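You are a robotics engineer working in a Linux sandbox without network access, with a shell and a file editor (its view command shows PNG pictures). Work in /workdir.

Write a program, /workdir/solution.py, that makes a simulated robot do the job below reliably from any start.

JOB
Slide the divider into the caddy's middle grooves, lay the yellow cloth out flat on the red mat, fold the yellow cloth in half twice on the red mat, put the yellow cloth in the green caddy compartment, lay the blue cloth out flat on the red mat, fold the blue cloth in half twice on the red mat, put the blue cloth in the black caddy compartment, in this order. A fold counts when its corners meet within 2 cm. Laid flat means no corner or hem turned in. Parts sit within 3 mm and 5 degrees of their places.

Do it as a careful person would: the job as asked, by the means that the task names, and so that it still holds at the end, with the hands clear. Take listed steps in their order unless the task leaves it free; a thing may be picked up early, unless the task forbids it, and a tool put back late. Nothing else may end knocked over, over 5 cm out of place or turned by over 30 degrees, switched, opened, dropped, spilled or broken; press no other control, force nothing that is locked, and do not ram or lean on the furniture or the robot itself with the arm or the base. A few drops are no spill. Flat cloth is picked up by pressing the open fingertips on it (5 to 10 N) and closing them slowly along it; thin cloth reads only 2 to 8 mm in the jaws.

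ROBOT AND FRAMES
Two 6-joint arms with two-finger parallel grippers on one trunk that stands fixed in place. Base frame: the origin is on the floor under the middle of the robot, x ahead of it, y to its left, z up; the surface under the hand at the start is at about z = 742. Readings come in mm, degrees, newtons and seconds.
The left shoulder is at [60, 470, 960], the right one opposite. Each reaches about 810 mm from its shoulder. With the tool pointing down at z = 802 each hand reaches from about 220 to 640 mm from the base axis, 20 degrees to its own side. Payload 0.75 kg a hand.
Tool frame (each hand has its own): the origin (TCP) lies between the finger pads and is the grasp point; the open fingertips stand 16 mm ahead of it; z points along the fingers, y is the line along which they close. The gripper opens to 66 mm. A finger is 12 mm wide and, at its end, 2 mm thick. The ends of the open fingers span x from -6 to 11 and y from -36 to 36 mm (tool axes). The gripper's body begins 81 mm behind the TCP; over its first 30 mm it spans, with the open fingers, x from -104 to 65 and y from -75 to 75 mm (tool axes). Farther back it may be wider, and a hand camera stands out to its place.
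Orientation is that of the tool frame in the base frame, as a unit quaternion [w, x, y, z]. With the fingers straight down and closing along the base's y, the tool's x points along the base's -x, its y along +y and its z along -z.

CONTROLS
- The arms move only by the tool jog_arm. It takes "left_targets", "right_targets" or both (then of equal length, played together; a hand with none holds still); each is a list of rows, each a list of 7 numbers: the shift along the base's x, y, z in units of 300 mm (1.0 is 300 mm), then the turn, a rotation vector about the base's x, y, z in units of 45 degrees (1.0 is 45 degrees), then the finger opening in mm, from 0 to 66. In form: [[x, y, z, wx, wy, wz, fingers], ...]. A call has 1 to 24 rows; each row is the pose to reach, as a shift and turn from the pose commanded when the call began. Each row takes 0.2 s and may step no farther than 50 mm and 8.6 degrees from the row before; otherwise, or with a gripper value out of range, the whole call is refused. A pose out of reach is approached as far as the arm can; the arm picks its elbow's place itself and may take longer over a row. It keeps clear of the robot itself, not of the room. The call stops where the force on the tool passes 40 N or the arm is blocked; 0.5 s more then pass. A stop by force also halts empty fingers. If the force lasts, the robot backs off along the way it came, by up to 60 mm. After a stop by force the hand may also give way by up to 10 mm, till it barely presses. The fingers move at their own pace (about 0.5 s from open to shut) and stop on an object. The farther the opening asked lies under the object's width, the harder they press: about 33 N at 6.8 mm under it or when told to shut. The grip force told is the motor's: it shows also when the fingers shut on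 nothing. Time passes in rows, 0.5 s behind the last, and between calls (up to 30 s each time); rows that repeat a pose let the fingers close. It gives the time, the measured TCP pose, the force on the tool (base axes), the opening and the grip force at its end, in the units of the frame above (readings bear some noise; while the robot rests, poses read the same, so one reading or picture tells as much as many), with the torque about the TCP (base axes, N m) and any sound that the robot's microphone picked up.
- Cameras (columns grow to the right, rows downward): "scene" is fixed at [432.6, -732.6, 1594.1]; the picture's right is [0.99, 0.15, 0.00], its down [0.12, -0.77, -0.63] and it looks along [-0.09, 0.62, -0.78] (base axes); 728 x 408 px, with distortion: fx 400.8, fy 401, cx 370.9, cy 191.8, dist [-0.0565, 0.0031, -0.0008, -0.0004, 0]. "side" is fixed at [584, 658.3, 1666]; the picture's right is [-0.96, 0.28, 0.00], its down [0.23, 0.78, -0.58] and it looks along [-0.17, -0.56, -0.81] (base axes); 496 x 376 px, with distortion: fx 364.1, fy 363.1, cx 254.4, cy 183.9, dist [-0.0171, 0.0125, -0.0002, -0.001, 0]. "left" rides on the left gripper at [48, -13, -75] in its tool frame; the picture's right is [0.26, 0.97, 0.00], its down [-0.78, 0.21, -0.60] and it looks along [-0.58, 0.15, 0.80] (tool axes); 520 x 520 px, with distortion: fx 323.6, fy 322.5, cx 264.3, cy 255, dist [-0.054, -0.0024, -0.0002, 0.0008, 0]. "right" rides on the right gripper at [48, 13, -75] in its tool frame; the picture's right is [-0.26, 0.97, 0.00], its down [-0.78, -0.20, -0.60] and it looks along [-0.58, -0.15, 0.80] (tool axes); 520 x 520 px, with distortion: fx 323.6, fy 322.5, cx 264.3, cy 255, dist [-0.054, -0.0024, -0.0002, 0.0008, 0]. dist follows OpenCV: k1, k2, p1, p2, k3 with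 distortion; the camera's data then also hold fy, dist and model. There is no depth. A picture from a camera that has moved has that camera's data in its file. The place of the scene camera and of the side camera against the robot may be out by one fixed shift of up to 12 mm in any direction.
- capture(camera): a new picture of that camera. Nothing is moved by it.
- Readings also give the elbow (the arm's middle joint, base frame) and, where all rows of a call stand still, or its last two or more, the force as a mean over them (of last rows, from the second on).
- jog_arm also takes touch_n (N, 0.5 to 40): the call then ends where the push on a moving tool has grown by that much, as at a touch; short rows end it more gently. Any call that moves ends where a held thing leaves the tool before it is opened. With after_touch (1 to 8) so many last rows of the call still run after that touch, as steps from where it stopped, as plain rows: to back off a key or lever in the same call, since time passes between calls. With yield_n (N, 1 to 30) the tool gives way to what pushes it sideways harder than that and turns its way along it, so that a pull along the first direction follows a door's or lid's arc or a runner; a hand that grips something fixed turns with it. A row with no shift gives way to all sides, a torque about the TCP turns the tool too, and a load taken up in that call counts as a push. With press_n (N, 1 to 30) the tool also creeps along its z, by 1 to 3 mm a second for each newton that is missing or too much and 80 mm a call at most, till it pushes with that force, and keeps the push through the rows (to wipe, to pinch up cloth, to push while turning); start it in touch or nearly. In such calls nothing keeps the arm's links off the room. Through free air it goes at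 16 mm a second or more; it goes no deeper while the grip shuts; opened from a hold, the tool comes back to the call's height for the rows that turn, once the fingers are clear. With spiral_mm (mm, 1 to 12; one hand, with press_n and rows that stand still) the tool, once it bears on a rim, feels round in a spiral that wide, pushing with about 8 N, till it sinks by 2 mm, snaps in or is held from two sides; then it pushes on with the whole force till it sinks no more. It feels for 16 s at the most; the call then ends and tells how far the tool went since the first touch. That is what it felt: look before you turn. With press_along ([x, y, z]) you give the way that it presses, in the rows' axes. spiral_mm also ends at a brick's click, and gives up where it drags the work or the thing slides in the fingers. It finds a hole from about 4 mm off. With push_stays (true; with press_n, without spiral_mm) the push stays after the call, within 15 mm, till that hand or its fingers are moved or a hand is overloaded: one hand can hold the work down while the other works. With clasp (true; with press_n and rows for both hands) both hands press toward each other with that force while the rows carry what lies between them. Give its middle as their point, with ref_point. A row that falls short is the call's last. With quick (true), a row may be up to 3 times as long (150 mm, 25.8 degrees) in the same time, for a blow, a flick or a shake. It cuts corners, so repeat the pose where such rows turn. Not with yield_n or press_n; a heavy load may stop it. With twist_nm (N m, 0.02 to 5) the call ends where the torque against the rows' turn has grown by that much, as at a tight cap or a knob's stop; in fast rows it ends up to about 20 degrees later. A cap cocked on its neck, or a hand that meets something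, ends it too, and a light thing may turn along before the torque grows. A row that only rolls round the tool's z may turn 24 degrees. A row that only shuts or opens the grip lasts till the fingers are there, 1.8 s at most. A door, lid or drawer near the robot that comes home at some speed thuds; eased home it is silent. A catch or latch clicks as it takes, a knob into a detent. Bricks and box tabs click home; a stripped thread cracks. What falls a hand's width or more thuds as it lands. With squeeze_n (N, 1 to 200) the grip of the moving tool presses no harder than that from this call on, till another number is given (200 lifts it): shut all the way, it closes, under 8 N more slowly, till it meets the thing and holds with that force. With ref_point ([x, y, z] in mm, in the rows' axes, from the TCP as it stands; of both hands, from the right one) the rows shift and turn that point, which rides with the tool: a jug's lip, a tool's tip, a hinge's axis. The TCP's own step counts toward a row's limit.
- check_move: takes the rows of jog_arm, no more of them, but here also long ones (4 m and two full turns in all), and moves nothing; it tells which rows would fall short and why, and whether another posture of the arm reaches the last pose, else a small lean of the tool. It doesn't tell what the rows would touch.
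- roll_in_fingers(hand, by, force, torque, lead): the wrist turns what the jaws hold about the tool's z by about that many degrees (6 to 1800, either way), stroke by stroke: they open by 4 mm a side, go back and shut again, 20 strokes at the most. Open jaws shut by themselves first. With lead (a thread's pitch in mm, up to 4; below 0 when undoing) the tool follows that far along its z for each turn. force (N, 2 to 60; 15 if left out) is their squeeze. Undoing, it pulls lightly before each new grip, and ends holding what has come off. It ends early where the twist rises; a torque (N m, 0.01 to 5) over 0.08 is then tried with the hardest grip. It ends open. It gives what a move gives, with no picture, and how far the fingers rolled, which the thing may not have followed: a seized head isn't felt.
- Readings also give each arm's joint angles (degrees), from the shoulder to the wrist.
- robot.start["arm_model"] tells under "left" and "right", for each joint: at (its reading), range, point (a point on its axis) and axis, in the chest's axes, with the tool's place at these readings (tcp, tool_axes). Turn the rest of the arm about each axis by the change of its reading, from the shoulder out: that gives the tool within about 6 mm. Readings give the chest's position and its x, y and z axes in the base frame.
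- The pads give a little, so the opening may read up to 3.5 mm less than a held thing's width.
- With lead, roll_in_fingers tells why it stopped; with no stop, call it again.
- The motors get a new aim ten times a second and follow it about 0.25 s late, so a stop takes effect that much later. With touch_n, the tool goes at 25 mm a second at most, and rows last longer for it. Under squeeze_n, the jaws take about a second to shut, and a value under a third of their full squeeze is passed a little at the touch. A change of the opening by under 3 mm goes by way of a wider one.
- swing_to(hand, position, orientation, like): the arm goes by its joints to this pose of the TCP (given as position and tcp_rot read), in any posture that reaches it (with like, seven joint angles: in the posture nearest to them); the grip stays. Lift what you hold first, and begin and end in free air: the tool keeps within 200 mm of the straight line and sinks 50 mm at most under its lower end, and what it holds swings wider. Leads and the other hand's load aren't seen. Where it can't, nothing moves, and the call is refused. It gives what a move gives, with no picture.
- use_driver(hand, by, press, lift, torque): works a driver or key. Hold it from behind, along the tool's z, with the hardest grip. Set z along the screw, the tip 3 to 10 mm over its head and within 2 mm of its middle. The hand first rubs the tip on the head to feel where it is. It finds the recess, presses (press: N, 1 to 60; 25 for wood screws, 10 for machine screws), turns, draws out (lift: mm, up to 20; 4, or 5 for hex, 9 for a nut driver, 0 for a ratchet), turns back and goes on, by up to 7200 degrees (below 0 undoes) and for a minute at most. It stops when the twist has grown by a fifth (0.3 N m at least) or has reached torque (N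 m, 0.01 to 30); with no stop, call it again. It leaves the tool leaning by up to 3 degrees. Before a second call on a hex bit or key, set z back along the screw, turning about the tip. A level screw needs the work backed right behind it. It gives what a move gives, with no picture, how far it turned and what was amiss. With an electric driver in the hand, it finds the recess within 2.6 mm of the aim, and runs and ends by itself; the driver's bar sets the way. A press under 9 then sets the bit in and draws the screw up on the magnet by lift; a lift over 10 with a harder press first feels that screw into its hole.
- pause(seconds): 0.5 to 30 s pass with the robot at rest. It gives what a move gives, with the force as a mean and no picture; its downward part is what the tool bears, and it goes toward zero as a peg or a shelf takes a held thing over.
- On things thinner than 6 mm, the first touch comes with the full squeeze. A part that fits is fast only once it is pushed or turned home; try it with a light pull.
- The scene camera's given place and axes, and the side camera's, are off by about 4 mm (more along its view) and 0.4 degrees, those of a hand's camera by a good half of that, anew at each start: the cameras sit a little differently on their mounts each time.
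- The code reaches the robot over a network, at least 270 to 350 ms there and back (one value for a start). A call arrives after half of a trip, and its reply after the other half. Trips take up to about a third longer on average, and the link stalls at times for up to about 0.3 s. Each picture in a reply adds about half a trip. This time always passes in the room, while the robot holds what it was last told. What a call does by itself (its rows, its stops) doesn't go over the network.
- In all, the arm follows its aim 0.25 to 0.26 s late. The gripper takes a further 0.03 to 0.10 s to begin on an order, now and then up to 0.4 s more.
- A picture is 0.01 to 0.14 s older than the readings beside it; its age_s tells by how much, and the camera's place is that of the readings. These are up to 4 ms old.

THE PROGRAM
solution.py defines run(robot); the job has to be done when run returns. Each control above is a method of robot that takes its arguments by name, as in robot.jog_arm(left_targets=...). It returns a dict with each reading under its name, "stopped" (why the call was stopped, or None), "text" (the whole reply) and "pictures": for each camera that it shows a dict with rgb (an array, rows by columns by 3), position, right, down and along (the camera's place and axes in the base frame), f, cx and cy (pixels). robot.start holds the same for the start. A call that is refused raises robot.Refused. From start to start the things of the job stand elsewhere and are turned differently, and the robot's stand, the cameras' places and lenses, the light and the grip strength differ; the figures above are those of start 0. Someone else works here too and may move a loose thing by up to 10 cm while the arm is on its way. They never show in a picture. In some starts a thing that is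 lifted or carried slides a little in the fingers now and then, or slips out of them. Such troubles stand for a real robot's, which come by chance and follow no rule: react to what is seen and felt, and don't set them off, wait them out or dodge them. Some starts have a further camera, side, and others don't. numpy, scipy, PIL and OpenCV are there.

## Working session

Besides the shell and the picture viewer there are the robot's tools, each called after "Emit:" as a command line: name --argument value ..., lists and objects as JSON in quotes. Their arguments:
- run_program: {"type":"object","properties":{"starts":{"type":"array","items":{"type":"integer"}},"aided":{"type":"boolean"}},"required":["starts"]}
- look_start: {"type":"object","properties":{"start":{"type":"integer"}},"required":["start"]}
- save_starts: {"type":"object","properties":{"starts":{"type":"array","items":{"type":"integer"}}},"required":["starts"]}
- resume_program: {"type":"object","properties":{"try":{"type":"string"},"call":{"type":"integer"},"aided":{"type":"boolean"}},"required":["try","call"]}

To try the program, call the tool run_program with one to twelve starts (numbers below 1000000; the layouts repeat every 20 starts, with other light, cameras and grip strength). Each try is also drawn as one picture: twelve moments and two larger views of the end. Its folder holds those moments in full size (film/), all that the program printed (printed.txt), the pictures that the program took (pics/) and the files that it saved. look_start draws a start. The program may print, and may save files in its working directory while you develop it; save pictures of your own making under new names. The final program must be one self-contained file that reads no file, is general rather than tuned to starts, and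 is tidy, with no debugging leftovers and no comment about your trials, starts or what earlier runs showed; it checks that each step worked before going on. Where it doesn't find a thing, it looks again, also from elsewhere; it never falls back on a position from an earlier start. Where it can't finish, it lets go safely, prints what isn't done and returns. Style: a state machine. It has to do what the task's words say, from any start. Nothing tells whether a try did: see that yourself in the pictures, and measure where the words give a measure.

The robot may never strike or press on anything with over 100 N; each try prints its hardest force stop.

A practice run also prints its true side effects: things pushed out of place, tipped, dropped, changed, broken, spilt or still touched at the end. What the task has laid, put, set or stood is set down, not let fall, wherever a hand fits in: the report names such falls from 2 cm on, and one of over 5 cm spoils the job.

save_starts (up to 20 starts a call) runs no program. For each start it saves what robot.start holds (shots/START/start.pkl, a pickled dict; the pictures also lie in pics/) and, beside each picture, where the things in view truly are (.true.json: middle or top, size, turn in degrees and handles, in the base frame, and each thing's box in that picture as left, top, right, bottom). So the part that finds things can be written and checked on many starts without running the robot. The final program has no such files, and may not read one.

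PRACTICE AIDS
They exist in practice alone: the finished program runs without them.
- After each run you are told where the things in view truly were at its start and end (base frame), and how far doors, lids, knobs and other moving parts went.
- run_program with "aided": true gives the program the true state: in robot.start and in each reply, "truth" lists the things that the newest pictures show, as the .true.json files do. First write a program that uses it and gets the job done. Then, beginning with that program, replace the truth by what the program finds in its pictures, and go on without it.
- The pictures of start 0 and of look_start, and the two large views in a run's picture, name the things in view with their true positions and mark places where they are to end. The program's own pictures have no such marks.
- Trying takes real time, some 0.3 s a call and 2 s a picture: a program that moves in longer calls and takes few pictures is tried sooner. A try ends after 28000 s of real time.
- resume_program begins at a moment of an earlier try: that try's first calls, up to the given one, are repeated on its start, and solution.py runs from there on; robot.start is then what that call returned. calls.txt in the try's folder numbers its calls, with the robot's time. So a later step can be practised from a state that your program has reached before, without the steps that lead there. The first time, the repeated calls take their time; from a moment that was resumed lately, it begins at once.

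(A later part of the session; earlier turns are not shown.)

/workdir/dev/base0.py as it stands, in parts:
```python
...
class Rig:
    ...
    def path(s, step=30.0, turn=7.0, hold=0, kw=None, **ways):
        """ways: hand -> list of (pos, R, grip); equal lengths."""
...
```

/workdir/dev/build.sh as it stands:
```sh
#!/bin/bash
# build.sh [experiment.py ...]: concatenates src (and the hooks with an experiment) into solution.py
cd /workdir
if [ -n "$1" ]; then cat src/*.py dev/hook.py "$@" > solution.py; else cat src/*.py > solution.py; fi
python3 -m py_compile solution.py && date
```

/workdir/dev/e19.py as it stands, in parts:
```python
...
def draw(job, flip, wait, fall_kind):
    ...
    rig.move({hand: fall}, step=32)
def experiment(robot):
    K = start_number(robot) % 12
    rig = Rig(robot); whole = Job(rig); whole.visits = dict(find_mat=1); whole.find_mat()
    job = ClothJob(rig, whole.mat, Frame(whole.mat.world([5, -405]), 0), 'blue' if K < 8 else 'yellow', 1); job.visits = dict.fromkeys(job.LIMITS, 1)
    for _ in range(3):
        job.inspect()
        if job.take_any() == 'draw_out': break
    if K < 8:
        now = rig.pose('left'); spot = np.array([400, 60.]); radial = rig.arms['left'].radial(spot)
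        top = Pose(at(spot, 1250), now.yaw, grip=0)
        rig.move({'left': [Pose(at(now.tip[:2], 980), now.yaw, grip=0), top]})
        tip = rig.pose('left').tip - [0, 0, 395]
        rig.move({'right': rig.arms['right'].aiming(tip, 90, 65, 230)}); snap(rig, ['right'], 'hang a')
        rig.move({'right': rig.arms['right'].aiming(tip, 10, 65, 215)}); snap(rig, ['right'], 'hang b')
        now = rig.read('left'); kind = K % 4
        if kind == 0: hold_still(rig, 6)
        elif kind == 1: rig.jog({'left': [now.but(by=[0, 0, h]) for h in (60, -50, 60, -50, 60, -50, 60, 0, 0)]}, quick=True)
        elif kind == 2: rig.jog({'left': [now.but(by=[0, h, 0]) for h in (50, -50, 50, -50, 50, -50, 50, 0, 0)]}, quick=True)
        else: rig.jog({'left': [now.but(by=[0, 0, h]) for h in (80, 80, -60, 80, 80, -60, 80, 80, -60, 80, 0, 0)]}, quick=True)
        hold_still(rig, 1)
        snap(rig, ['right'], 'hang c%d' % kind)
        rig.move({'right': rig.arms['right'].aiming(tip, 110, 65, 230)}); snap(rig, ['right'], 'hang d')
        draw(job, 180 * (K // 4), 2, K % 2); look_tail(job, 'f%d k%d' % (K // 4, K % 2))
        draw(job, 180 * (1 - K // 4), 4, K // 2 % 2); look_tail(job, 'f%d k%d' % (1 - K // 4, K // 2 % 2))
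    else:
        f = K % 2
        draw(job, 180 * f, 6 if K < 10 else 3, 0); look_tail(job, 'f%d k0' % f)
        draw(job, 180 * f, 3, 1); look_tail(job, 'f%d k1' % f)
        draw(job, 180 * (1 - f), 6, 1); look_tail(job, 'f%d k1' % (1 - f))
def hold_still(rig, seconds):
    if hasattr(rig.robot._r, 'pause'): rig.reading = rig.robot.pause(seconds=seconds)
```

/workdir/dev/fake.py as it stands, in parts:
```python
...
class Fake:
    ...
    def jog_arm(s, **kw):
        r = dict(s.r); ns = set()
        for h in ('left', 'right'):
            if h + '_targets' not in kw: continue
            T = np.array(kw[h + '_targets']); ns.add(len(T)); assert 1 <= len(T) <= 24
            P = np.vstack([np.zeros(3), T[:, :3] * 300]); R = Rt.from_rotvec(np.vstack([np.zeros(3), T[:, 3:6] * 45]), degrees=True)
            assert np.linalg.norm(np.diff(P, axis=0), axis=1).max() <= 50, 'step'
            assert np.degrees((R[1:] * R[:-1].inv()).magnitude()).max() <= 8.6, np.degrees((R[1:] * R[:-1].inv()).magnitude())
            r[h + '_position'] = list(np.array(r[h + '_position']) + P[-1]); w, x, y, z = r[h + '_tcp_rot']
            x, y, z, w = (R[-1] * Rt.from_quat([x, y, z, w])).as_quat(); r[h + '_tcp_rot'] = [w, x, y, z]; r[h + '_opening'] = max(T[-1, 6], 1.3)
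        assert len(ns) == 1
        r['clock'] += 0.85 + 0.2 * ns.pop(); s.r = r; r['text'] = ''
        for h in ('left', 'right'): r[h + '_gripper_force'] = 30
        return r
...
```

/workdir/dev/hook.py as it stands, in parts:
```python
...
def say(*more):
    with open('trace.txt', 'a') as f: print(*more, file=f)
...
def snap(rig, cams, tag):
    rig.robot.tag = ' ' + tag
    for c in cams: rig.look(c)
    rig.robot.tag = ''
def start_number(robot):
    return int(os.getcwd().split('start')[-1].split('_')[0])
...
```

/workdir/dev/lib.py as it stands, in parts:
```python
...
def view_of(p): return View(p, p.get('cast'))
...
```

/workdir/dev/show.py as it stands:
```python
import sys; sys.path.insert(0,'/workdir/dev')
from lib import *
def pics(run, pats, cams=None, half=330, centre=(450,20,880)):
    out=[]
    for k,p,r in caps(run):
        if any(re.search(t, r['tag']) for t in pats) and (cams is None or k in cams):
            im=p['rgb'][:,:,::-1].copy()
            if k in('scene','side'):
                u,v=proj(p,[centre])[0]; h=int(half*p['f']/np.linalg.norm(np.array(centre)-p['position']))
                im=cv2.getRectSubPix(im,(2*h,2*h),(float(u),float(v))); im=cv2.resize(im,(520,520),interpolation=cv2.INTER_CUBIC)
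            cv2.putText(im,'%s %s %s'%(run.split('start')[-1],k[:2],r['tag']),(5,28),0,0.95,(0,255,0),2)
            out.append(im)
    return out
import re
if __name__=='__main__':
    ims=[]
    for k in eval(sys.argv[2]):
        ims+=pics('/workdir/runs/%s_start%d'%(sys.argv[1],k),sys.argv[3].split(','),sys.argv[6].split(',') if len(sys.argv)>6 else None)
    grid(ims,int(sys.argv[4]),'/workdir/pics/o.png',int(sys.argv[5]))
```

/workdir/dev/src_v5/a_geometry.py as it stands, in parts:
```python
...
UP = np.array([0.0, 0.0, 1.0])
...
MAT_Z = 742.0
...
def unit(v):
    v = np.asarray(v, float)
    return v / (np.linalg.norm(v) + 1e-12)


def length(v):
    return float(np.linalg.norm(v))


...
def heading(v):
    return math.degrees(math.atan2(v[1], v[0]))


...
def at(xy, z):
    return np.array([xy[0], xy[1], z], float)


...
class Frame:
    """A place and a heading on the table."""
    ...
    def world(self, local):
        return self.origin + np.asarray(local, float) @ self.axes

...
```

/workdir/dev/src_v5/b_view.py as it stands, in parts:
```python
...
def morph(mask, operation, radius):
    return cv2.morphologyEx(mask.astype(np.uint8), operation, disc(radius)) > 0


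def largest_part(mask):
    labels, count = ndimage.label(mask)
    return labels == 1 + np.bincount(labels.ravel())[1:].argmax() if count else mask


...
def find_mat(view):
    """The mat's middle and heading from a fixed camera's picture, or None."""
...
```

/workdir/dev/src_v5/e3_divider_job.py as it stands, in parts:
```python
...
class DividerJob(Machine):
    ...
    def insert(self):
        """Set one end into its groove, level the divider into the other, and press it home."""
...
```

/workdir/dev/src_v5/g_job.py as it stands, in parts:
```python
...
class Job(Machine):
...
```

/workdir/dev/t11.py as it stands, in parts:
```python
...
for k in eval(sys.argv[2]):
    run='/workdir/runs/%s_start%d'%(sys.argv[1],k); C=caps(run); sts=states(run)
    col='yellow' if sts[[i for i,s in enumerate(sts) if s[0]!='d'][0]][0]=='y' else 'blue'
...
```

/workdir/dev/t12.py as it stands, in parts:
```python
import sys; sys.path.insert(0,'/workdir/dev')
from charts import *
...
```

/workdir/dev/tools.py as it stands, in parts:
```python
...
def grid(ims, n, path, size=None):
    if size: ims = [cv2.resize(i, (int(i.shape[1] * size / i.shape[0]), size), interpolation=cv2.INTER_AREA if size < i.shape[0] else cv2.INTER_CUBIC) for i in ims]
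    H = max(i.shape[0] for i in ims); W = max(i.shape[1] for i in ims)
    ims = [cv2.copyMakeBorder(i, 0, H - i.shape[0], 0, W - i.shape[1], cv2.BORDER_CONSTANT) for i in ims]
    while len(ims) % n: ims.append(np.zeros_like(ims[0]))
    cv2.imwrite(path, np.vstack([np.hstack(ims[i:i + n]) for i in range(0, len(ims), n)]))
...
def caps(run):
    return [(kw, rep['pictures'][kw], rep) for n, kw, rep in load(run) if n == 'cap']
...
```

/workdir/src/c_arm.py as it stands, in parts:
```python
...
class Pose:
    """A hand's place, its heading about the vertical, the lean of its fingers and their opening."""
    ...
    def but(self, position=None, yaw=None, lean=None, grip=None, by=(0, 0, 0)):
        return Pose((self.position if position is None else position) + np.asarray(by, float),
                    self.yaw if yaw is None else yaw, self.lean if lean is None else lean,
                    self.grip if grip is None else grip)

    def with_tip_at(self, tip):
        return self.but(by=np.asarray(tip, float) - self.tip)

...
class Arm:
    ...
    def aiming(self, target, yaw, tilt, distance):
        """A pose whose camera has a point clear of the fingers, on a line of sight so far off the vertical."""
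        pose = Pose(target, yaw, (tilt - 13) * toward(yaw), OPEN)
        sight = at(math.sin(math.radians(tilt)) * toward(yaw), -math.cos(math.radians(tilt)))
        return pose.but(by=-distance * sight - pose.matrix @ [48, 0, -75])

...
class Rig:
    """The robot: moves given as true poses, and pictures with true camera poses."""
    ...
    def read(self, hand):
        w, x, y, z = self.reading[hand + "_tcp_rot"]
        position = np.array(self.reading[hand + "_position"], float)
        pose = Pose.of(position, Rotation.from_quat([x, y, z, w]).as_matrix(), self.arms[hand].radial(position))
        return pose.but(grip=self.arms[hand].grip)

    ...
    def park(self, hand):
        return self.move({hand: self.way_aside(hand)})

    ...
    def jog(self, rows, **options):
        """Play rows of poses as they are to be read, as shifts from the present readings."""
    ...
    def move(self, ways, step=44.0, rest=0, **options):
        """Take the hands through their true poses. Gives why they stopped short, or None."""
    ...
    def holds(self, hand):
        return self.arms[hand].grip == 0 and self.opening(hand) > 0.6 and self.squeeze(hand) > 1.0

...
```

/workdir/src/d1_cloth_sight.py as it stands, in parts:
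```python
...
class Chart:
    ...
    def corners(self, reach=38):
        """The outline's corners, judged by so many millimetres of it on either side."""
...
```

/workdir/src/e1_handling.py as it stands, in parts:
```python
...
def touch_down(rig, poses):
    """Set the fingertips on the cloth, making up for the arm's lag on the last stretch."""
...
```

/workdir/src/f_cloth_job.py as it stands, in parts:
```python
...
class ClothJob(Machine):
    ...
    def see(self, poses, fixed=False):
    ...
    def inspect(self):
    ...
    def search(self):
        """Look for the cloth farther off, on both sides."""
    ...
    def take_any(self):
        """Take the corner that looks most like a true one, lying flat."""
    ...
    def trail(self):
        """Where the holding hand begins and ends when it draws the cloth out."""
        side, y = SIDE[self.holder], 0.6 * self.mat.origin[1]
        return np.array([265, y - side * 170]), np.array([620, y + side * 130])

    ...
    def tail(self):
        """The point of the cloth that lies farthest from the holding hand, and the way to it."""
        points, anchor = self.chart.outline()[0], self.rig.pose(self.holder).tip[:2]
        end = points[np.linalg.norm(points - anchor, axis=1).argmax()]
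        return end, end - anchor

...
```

View /workdir/pics/o.png

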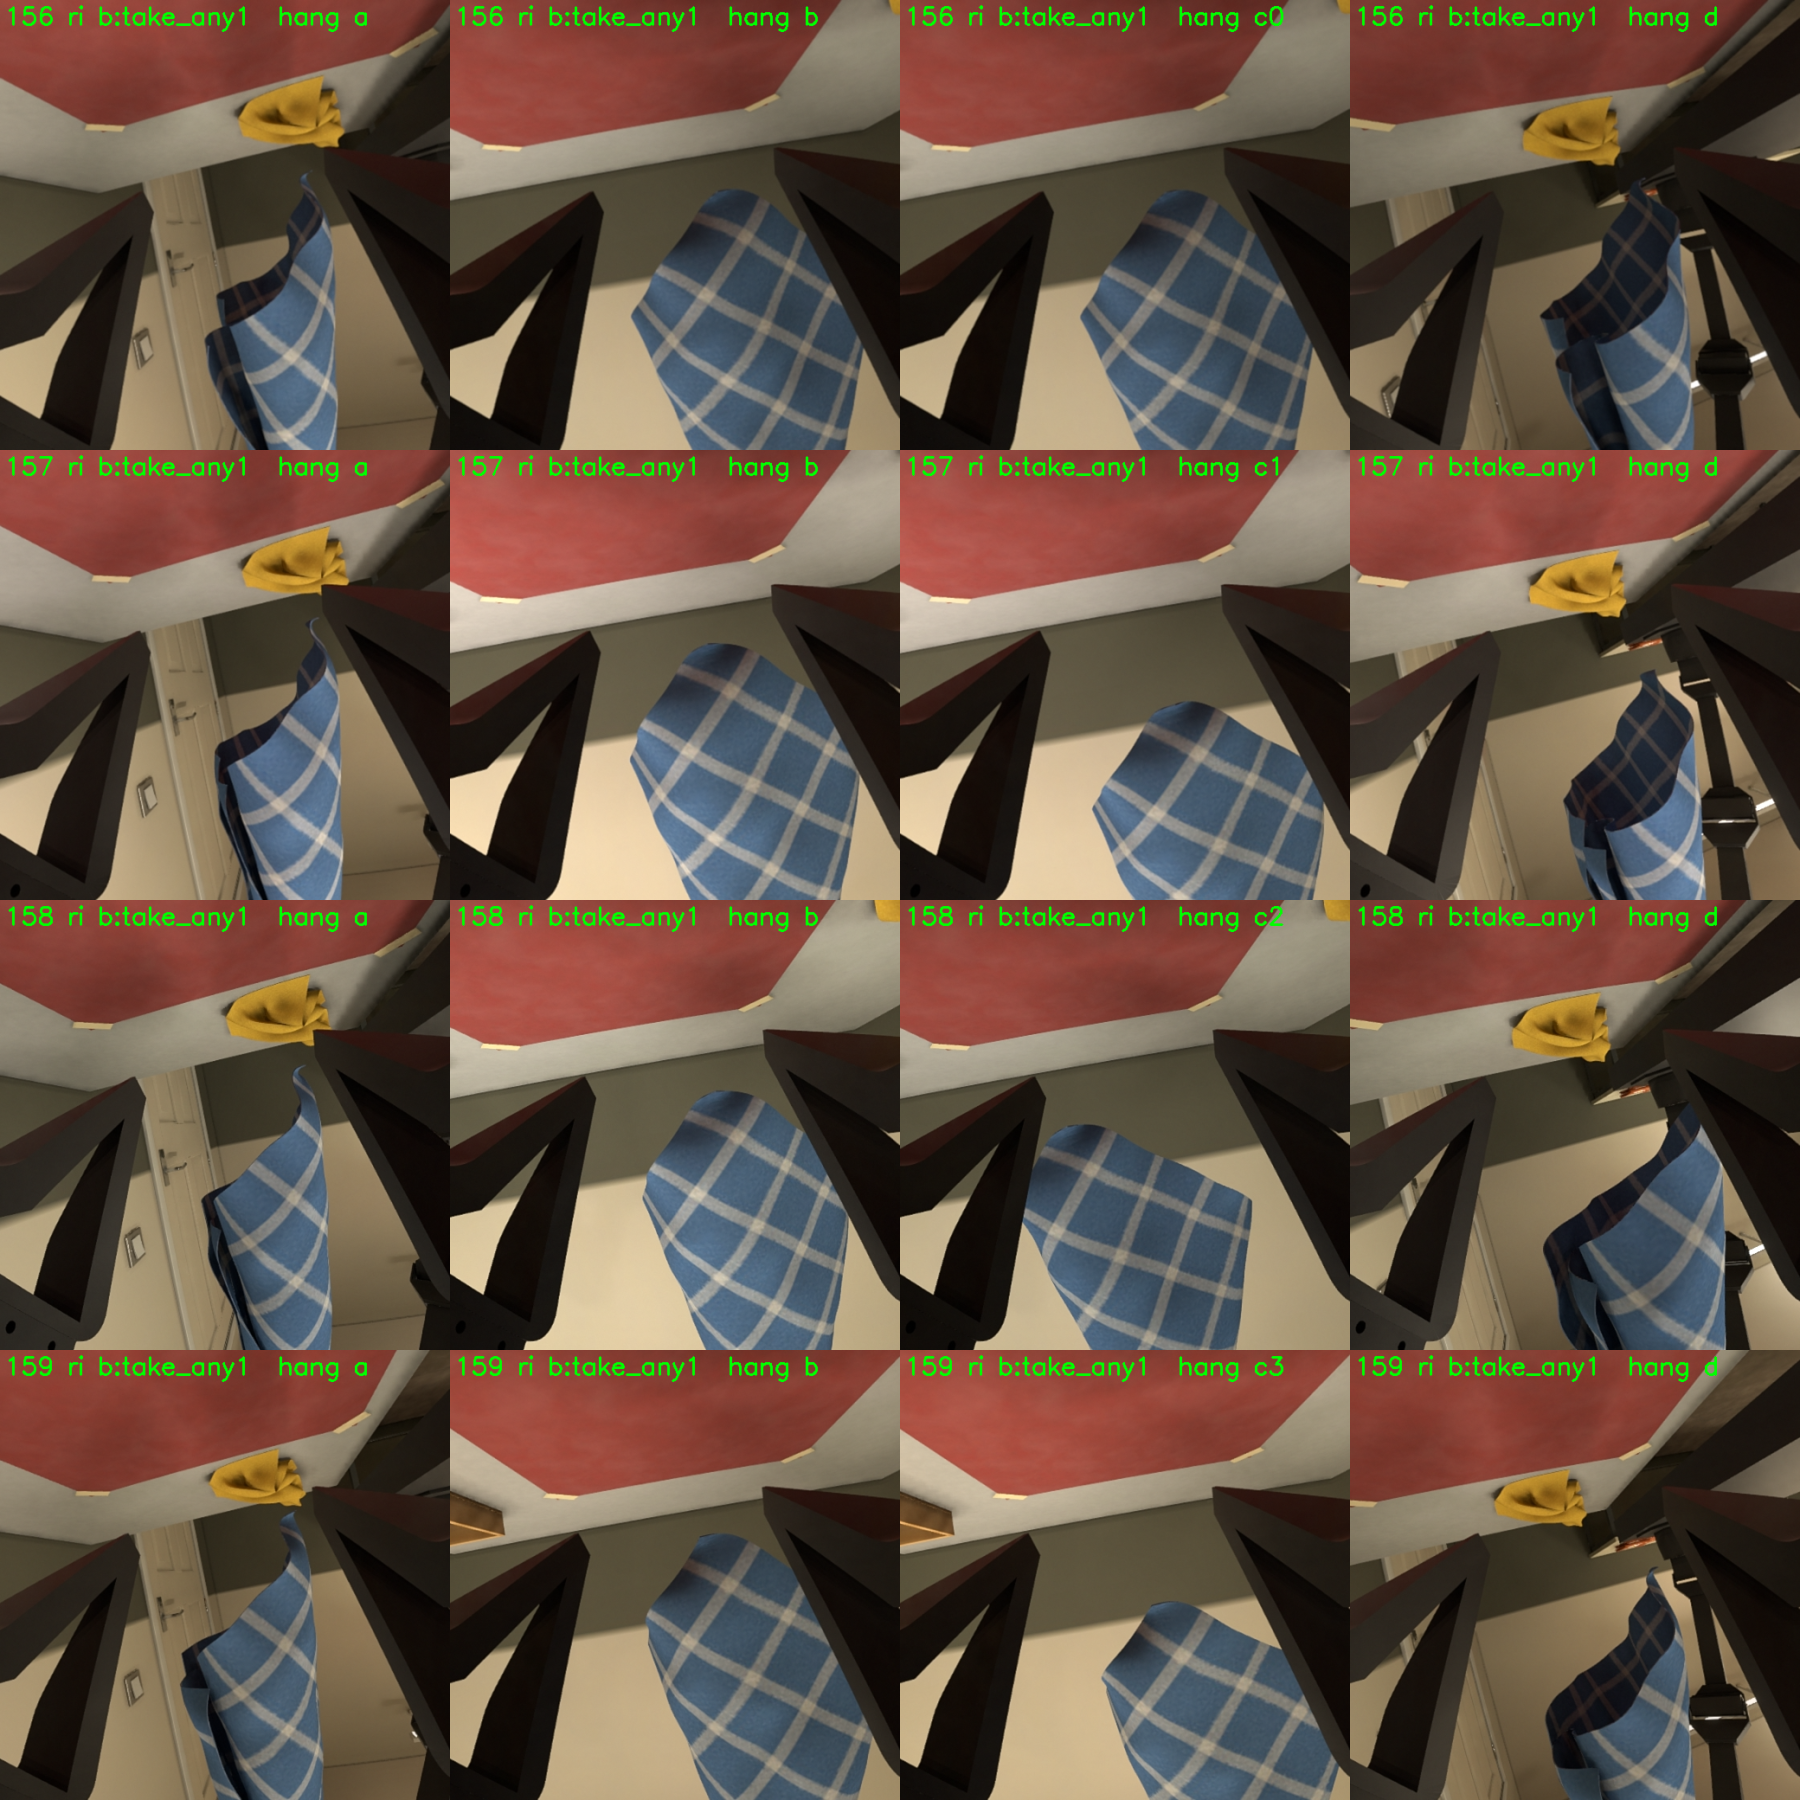

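```bash
cd /workdir/dev; cat > t13.py <<'EOF'
import sys; sys.path.insert(0,'/workdir/dev')
from lib import *
ims=[]
for k in eval(sys.argv[2]):
    for c,p,r in caps('/workdir/runs/%s_start%d'%(sys.argv[1],k)):
        if re.search(sys.argv[3], r['tag']):
            v=view_of(p); m=largest_part(morph((v.blue>0.1)&(v.red<-0.05)&(v.bright>15),cv2.MORPH_OPEN,1))
            rows,cols=np.nonzero(m); i=rows.argmin(); u=(float(cols[i]),float(rows[i]+25))
            im=cv2.getRectSubPix(p['rgb'][:,:,::-1].copy(),(110,110),u)[::-1,::-1]
            im=(255*(cv2.resize(im,(380,380),interpolation=cv2.INTER_CUBIC)/255.)**0.65).astype(np.uint8)
            cv2.putText(im,'%d %s'%(k,r['tag'][-7:]),(5,20),0,0.6,(0,255,0),2); ims.append(im)
grid(ims,int(sys.argv[4]),'/workdir/pics/o.png')
EOF
rm -f ../pics/o.png; python3 t13.py 024 "[156,157,160,161,162]" "hang [abd]" 5
```

```text
(no output)
```

View /workdir/pics/o.png

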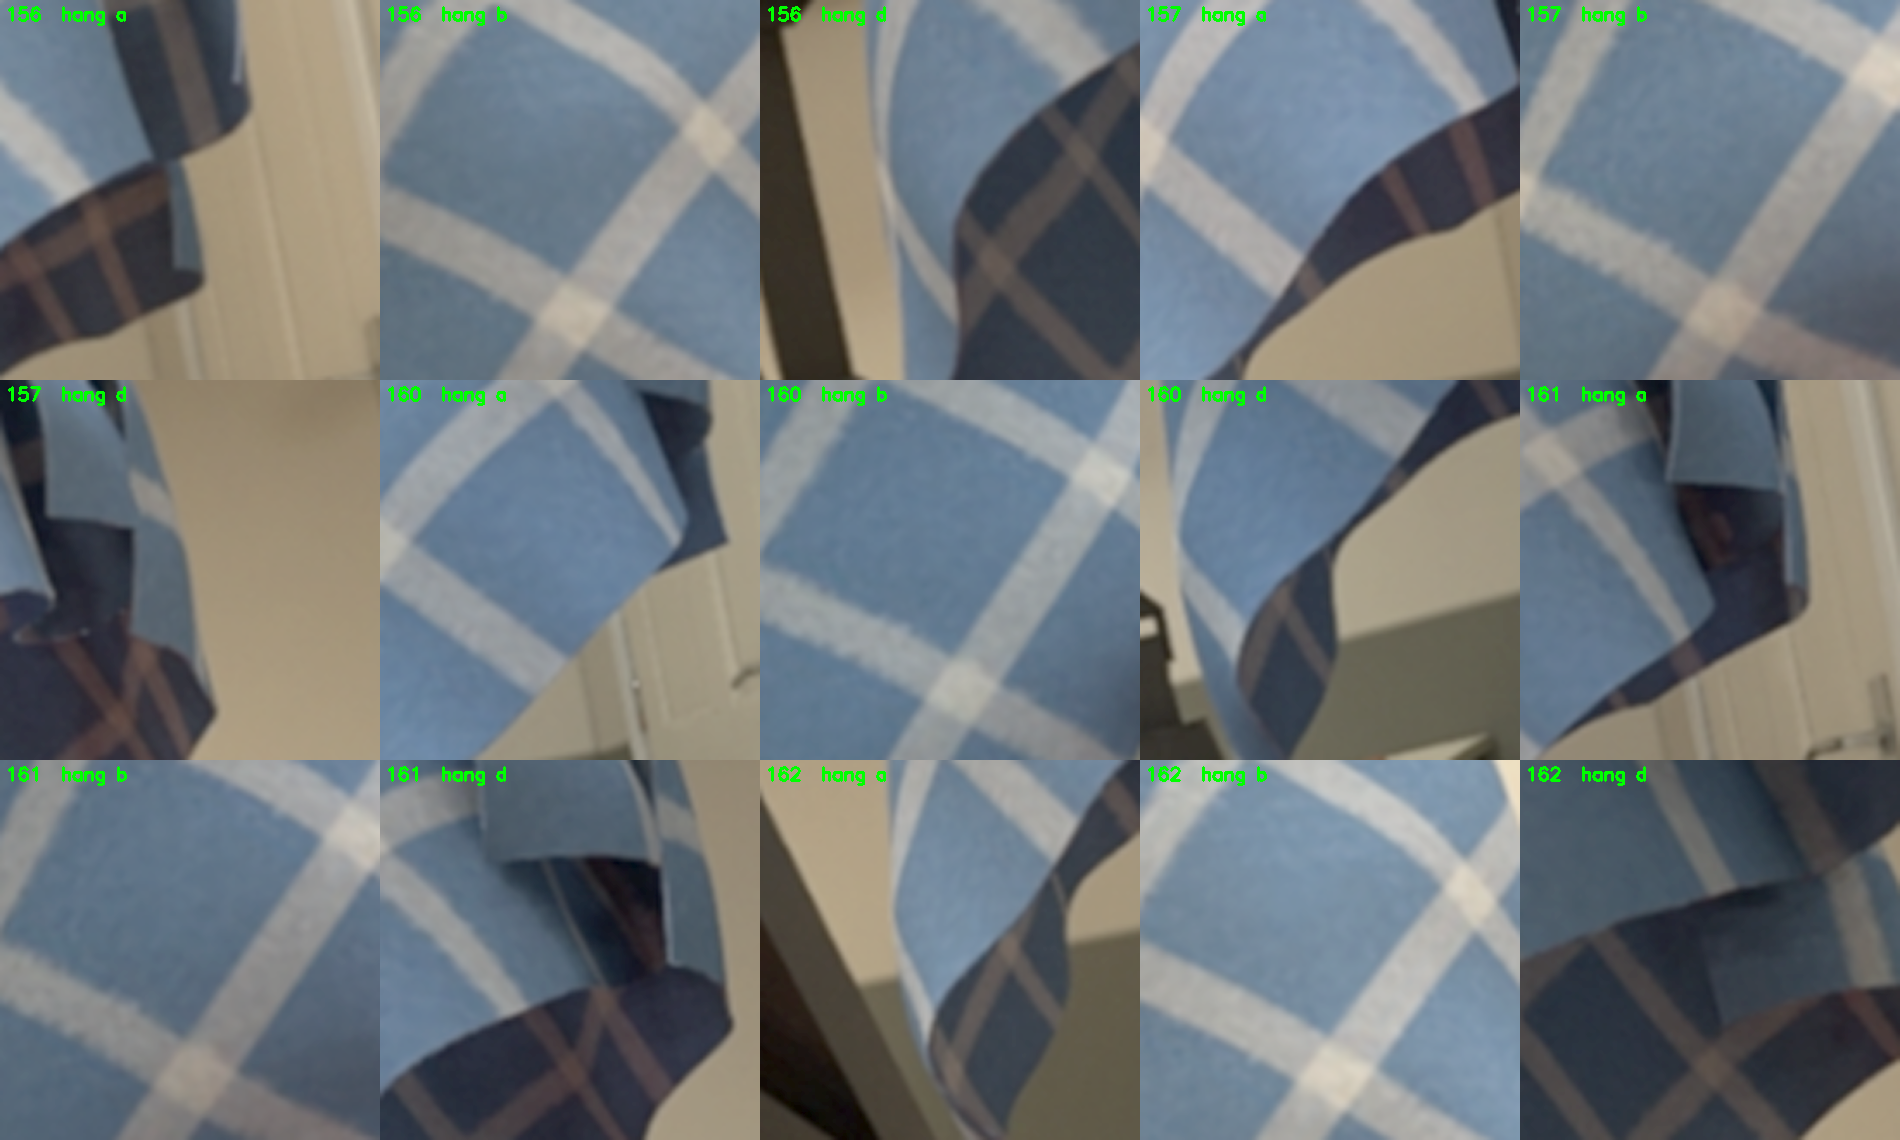

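```bash
cd /workdir/dev; cat > t13.py <<'EOF'
import sys; sys.path.insert(0,'/workdir/dev')
from lib import *
ims=[]
for k,t,u in [(156,'a',(356,206)),(157,'a',(364,199)),(158,'a',(350,199)),(159,'a',(335,194)),(156,'b',(318,222)),(156,'d',(335,210)),(157,'d',(347,260)),(159,'d',(350,257))]:
    for c,p,r in caps('/workdir/runs/024_start%d'%k):
        if r['tag'].endswith('hang '+t):
            im=cv2.getRectSubPix(p['rgb'][:,:,::-1].copy(),(80,80),(u[0],u[1]+18))[::-1,::-1]
            im=(255*(cv2.resize(im,(400,400),interpolation=cv2.INTER_CUBIC)/255.)**0.55).astype(np.uint8)
            cv2.putText(im,'%d %s'%(k,r['tag'][-7:]),(5,20),0,0.6,(0,255,0),2); ims.append(im)
grid(ims,4,'/workdir/pics/o.png')
EOF
rm -f ../pics/o.png; python3 t13.py; cp ../pics/o.png ../pics/o1.png; python3 show.py 024 "[156,157,160,161,164,165,166,167]" "lying" 5 360
```

```text
(no output)
```

View /workdir/pics/o1.png

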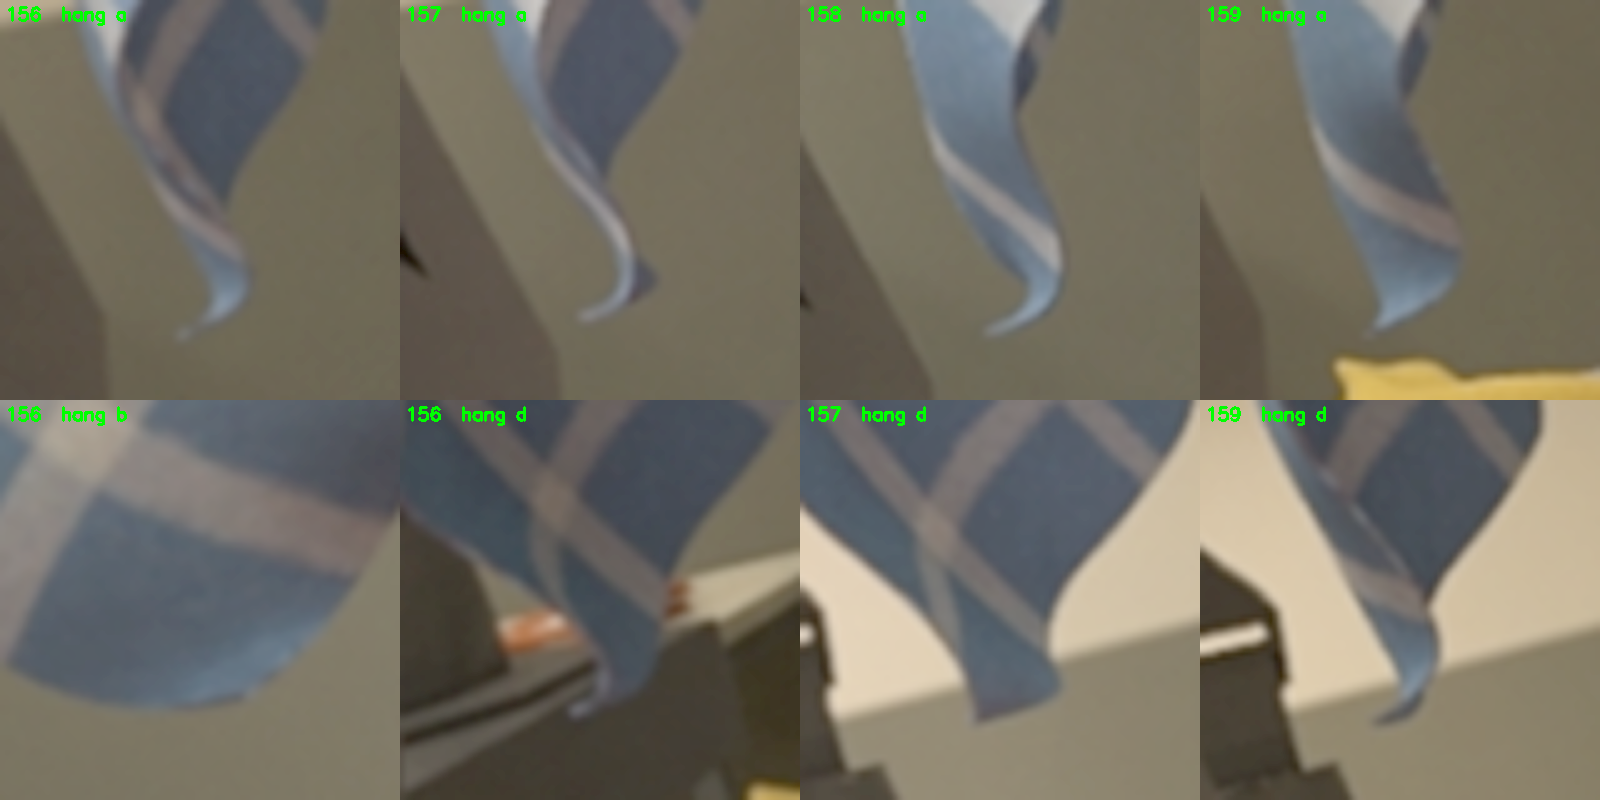

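View /workdir/pics/o.png

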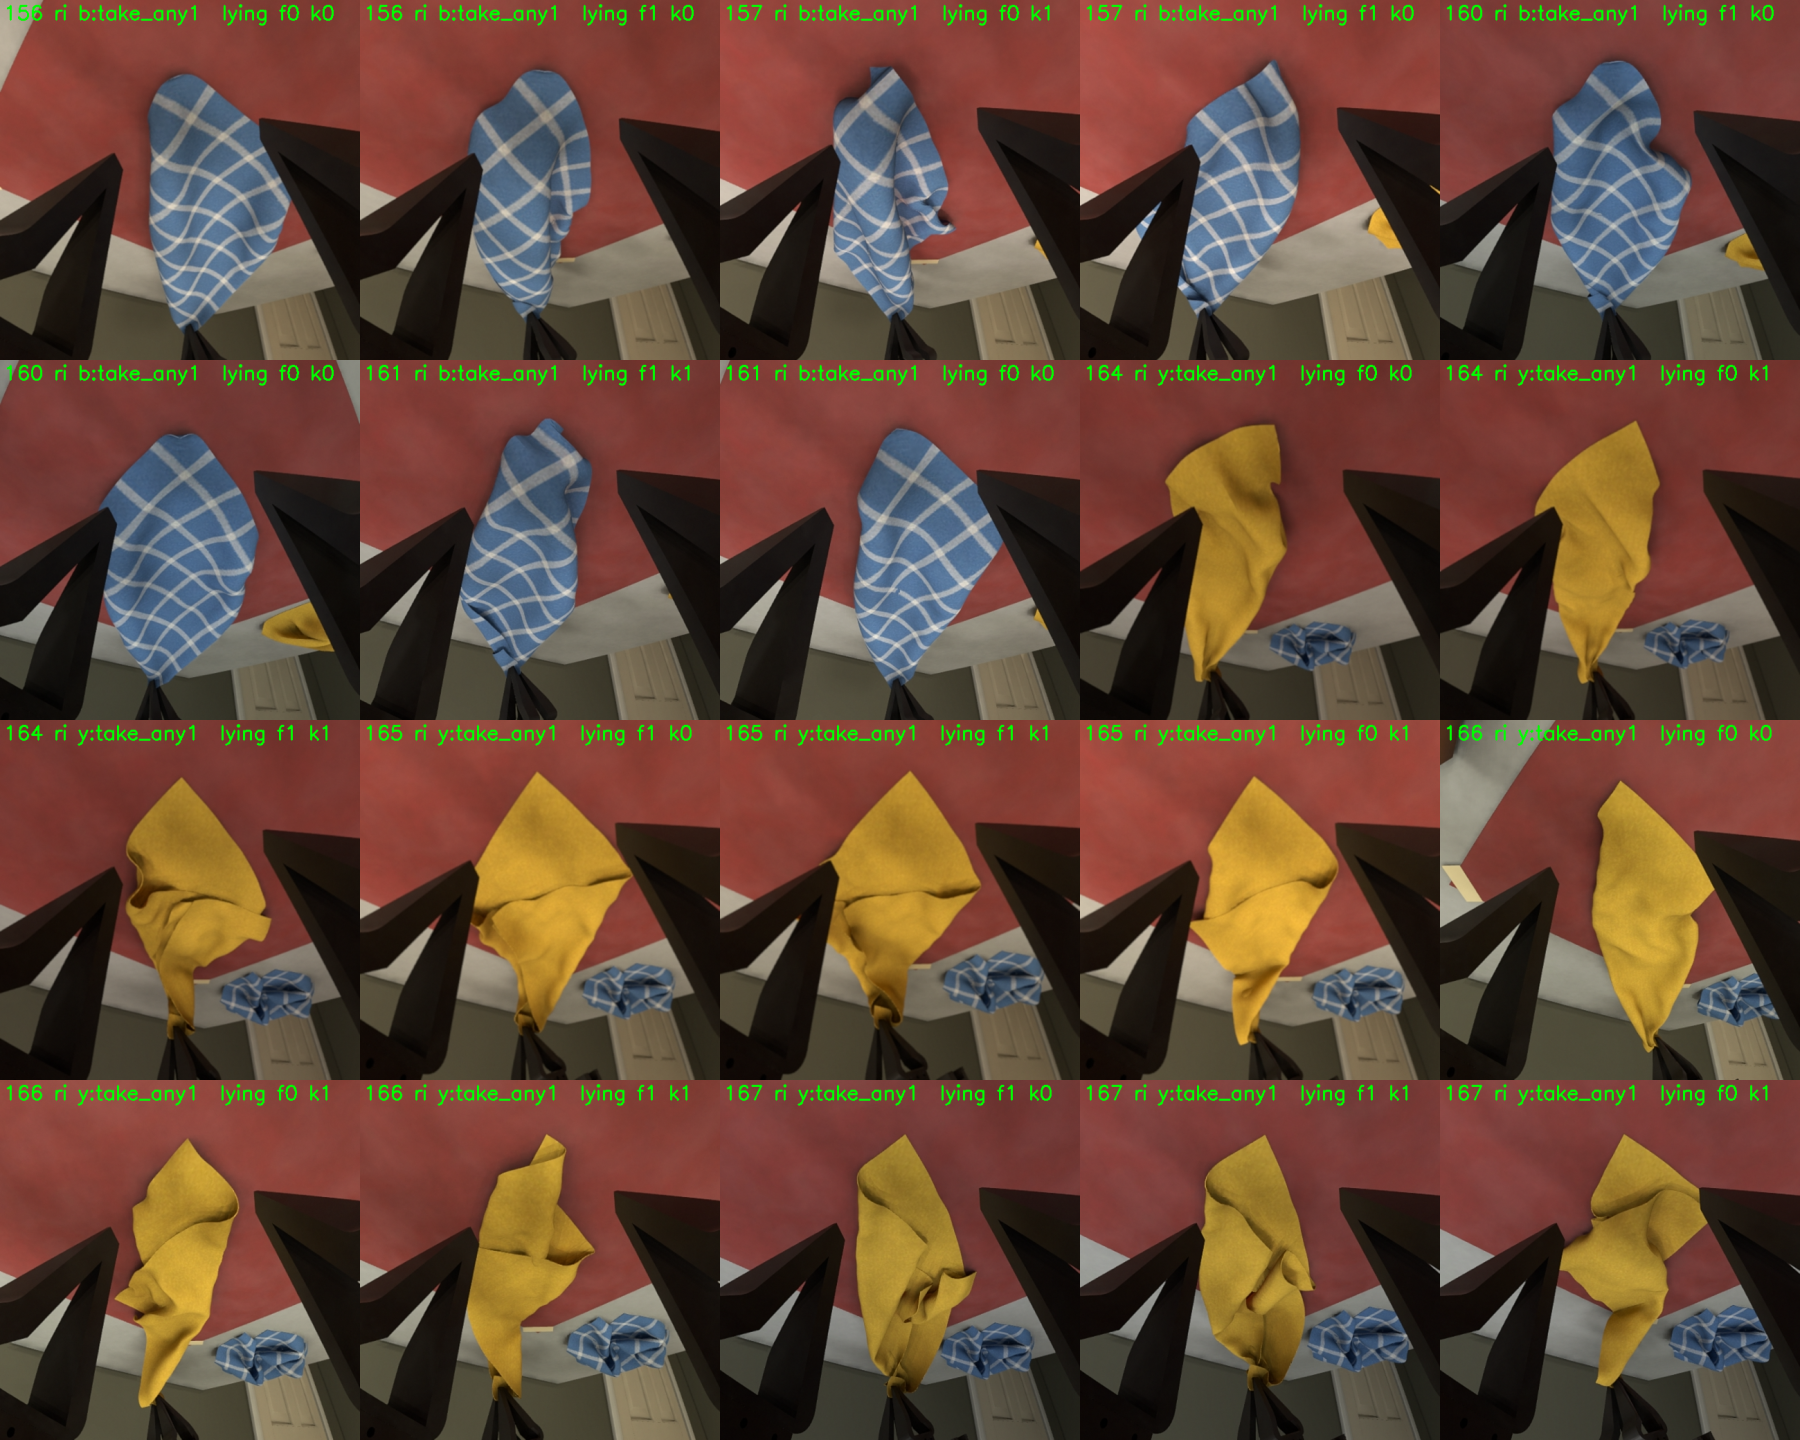

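```bash
cd /workdir
python3 - <<'EOF'
s=open('/workdir/dev/e19.py').read()
head=s[:s.index('def experiment')]; tail=s[s.index('def hold_still'):]
body='''
ClothJob.trail = lambda self: (np.array([265, 0.6 * self.mat.origin[1] - 110]), np.array([620, 0.6 * self.mat.origin[1] + 200]))
def side_look(job, tag, end=None):
    rig = job.rig
    spot = np.array([0.62, 0.38]) @ job.trail() if end is None else end
    job.see({'right': rig.arms['right'].aiming(at(spot, MAT_Z), 130, 8, 350 if end is None else 220)}, fixed=end is None)
    end, way = job.tail()
    c = min(job.chart.corners(), key=lambda c: length(c.tip - end))
    say('TAIL', tag, 'far %.0f doubt %.1f angle %.0f blunt %.1f' % (length(way), c.doubt, c.angle, c.bluntness), end)
    rig.move({'right': rig.arms['right'].aiming(at(end - 8 * c.inward * -1, MAT_Z), heading(way) + 270, 64, 150)}); snap(rig, ['right'], 'side ' + tag)
    say('SIDE', tag, end)
    rig.move({'right': rig.pose('right').but(by=60 * UP)})
    return end, c
def experiment(robot):
    K = start_number(robot) % 12; flip = K % 2; kind = K // 2 % 3
    rig = Rig(robot); whole = Job(rig); whole.visits = dict(find_mat=1); whole.find_mat()
    job = ClothJob(rig, whole.mat, Frame(whole.mat.world([5, -405]), 0), 'blue', 1); job.visits = dict.fromkeys(job.LIMITS, 1)
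    for _ in range(3):
        job.inspect()
        if job.take_any() == 'draw_out': break
    draw(job, 180 * flip, 3, 0)
    end, c = side_look(job, 'f%d before' % flip)
    out = unit(end - rig.pose('left').tip[:2])
    spot = end - (4, 20, 20)[kind] * out
    pose = Pose(at(spot, MAT_Z + 1), heading(out) + 90 + 180, grip=3.0); pose = pose.with_tip_at(at(spot, MAT_Z + 1))
    rig.move({'right': pose.but(by=70 * UP)}); touch_down(rig, {'right': pose})
    if kind == 0:
        rig.jog({'right': [rig.read('right')] * 10}, press_n=8, press_along=[0, 0, -1])
    elif kind == 1:
        rig.jog({'right': [rig.read('right')] * 4}, press_n=2, press_along=[0, 0, -1], push_stays=True)
        now = rig.pose('left'); rig.move({'left': now.but(by=at(-30 * out, -85))}, step=20); snap(rig, ['right', 'scene'], 'mid')
        now = rig.pose('left'); rig.move({'left': now.but(by=at(-40 * out, 0))}, step=10)
        rig.jog({'right': [rig.read('right').but(by=at(8 * k * out, 0)) for k in range(1, 13)]}, press_n=2, press_along=[0, 0, -1])
    else:
        rig.jog({'right': [rig.read('right').but(by=at(9 * max(k, 0) * out, 0)) for k in range(-2, 17)]}, press_n=2, press_along=[0, 0, -1])
    snap(rig, ['right'], 'mid2')
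    rig.move({'right': rig.pose('right').but(by=70 * UP)})
    side_look(job, 'f%d after%d' % (flip, kind), rig.pose('right').tip[:2])
    if rig.holds('left'):
        now = rig.pose('left'); spot = np.array([400, 60.])
        rig.park('right'); rig.move({'left': [Pose(at(now.tip[:2], 980), now.yaw, grip=0), Pose(at(spot, 1250), -155, grip=0)]})
        tip = rig.pose('left').tip - [0, 0, 395]
        rig.move({'right': rig.arms['right'].aiming(tip, 90, 65, 230)}); snap(rig, ['right'], 'hang a')
'''
open('/workdir/dev/e20.py','w').write(head+body+tail)
EOF
dev/build.sh dev/e20.py; cd dev; sed -i "s/assert np.linalg.norm(np.diff(P, axis=0), axis=1).max() <= 50, 'step'/assert np.linalg.norm(np.diff(P, axis=0), axis=1).max() <= 50, 'step'/" fake.py;  G='Error|File|TAIL|DRAW' python3 fake_states.py 0 2 4 2>&1 | tail -30
```

```text
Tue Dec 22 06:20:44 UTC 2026
DRAW yaw now 0 to 86
TAIL f0 before far 403 doubt 0.3 angle 90 blunt 1.1 [249.1 378.6]
TAIL f0 after0 far 403 doubt 0.3 angle 90 blunt 1.1 [249.1 378.6]
DRAW yaw now 0 to 86
TAIL f0 before far 413 doubt 0.3 angle 90 blunt 1.1 [248.1 379. ]
TAIL f0 after1 far 484 doubt 0.3 angle 90 blunt 1.1 [248.1 379. ]
DRAW yaw now 0 to 86
TAIL f0 before far 401 doubt 0.3 angle 90 blunt 1.1 [249.4 378.6]
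TAIL f0 after2 far 401 doubt 0.3 angle 90 blunt 1.1 [249.4 378.6]
```

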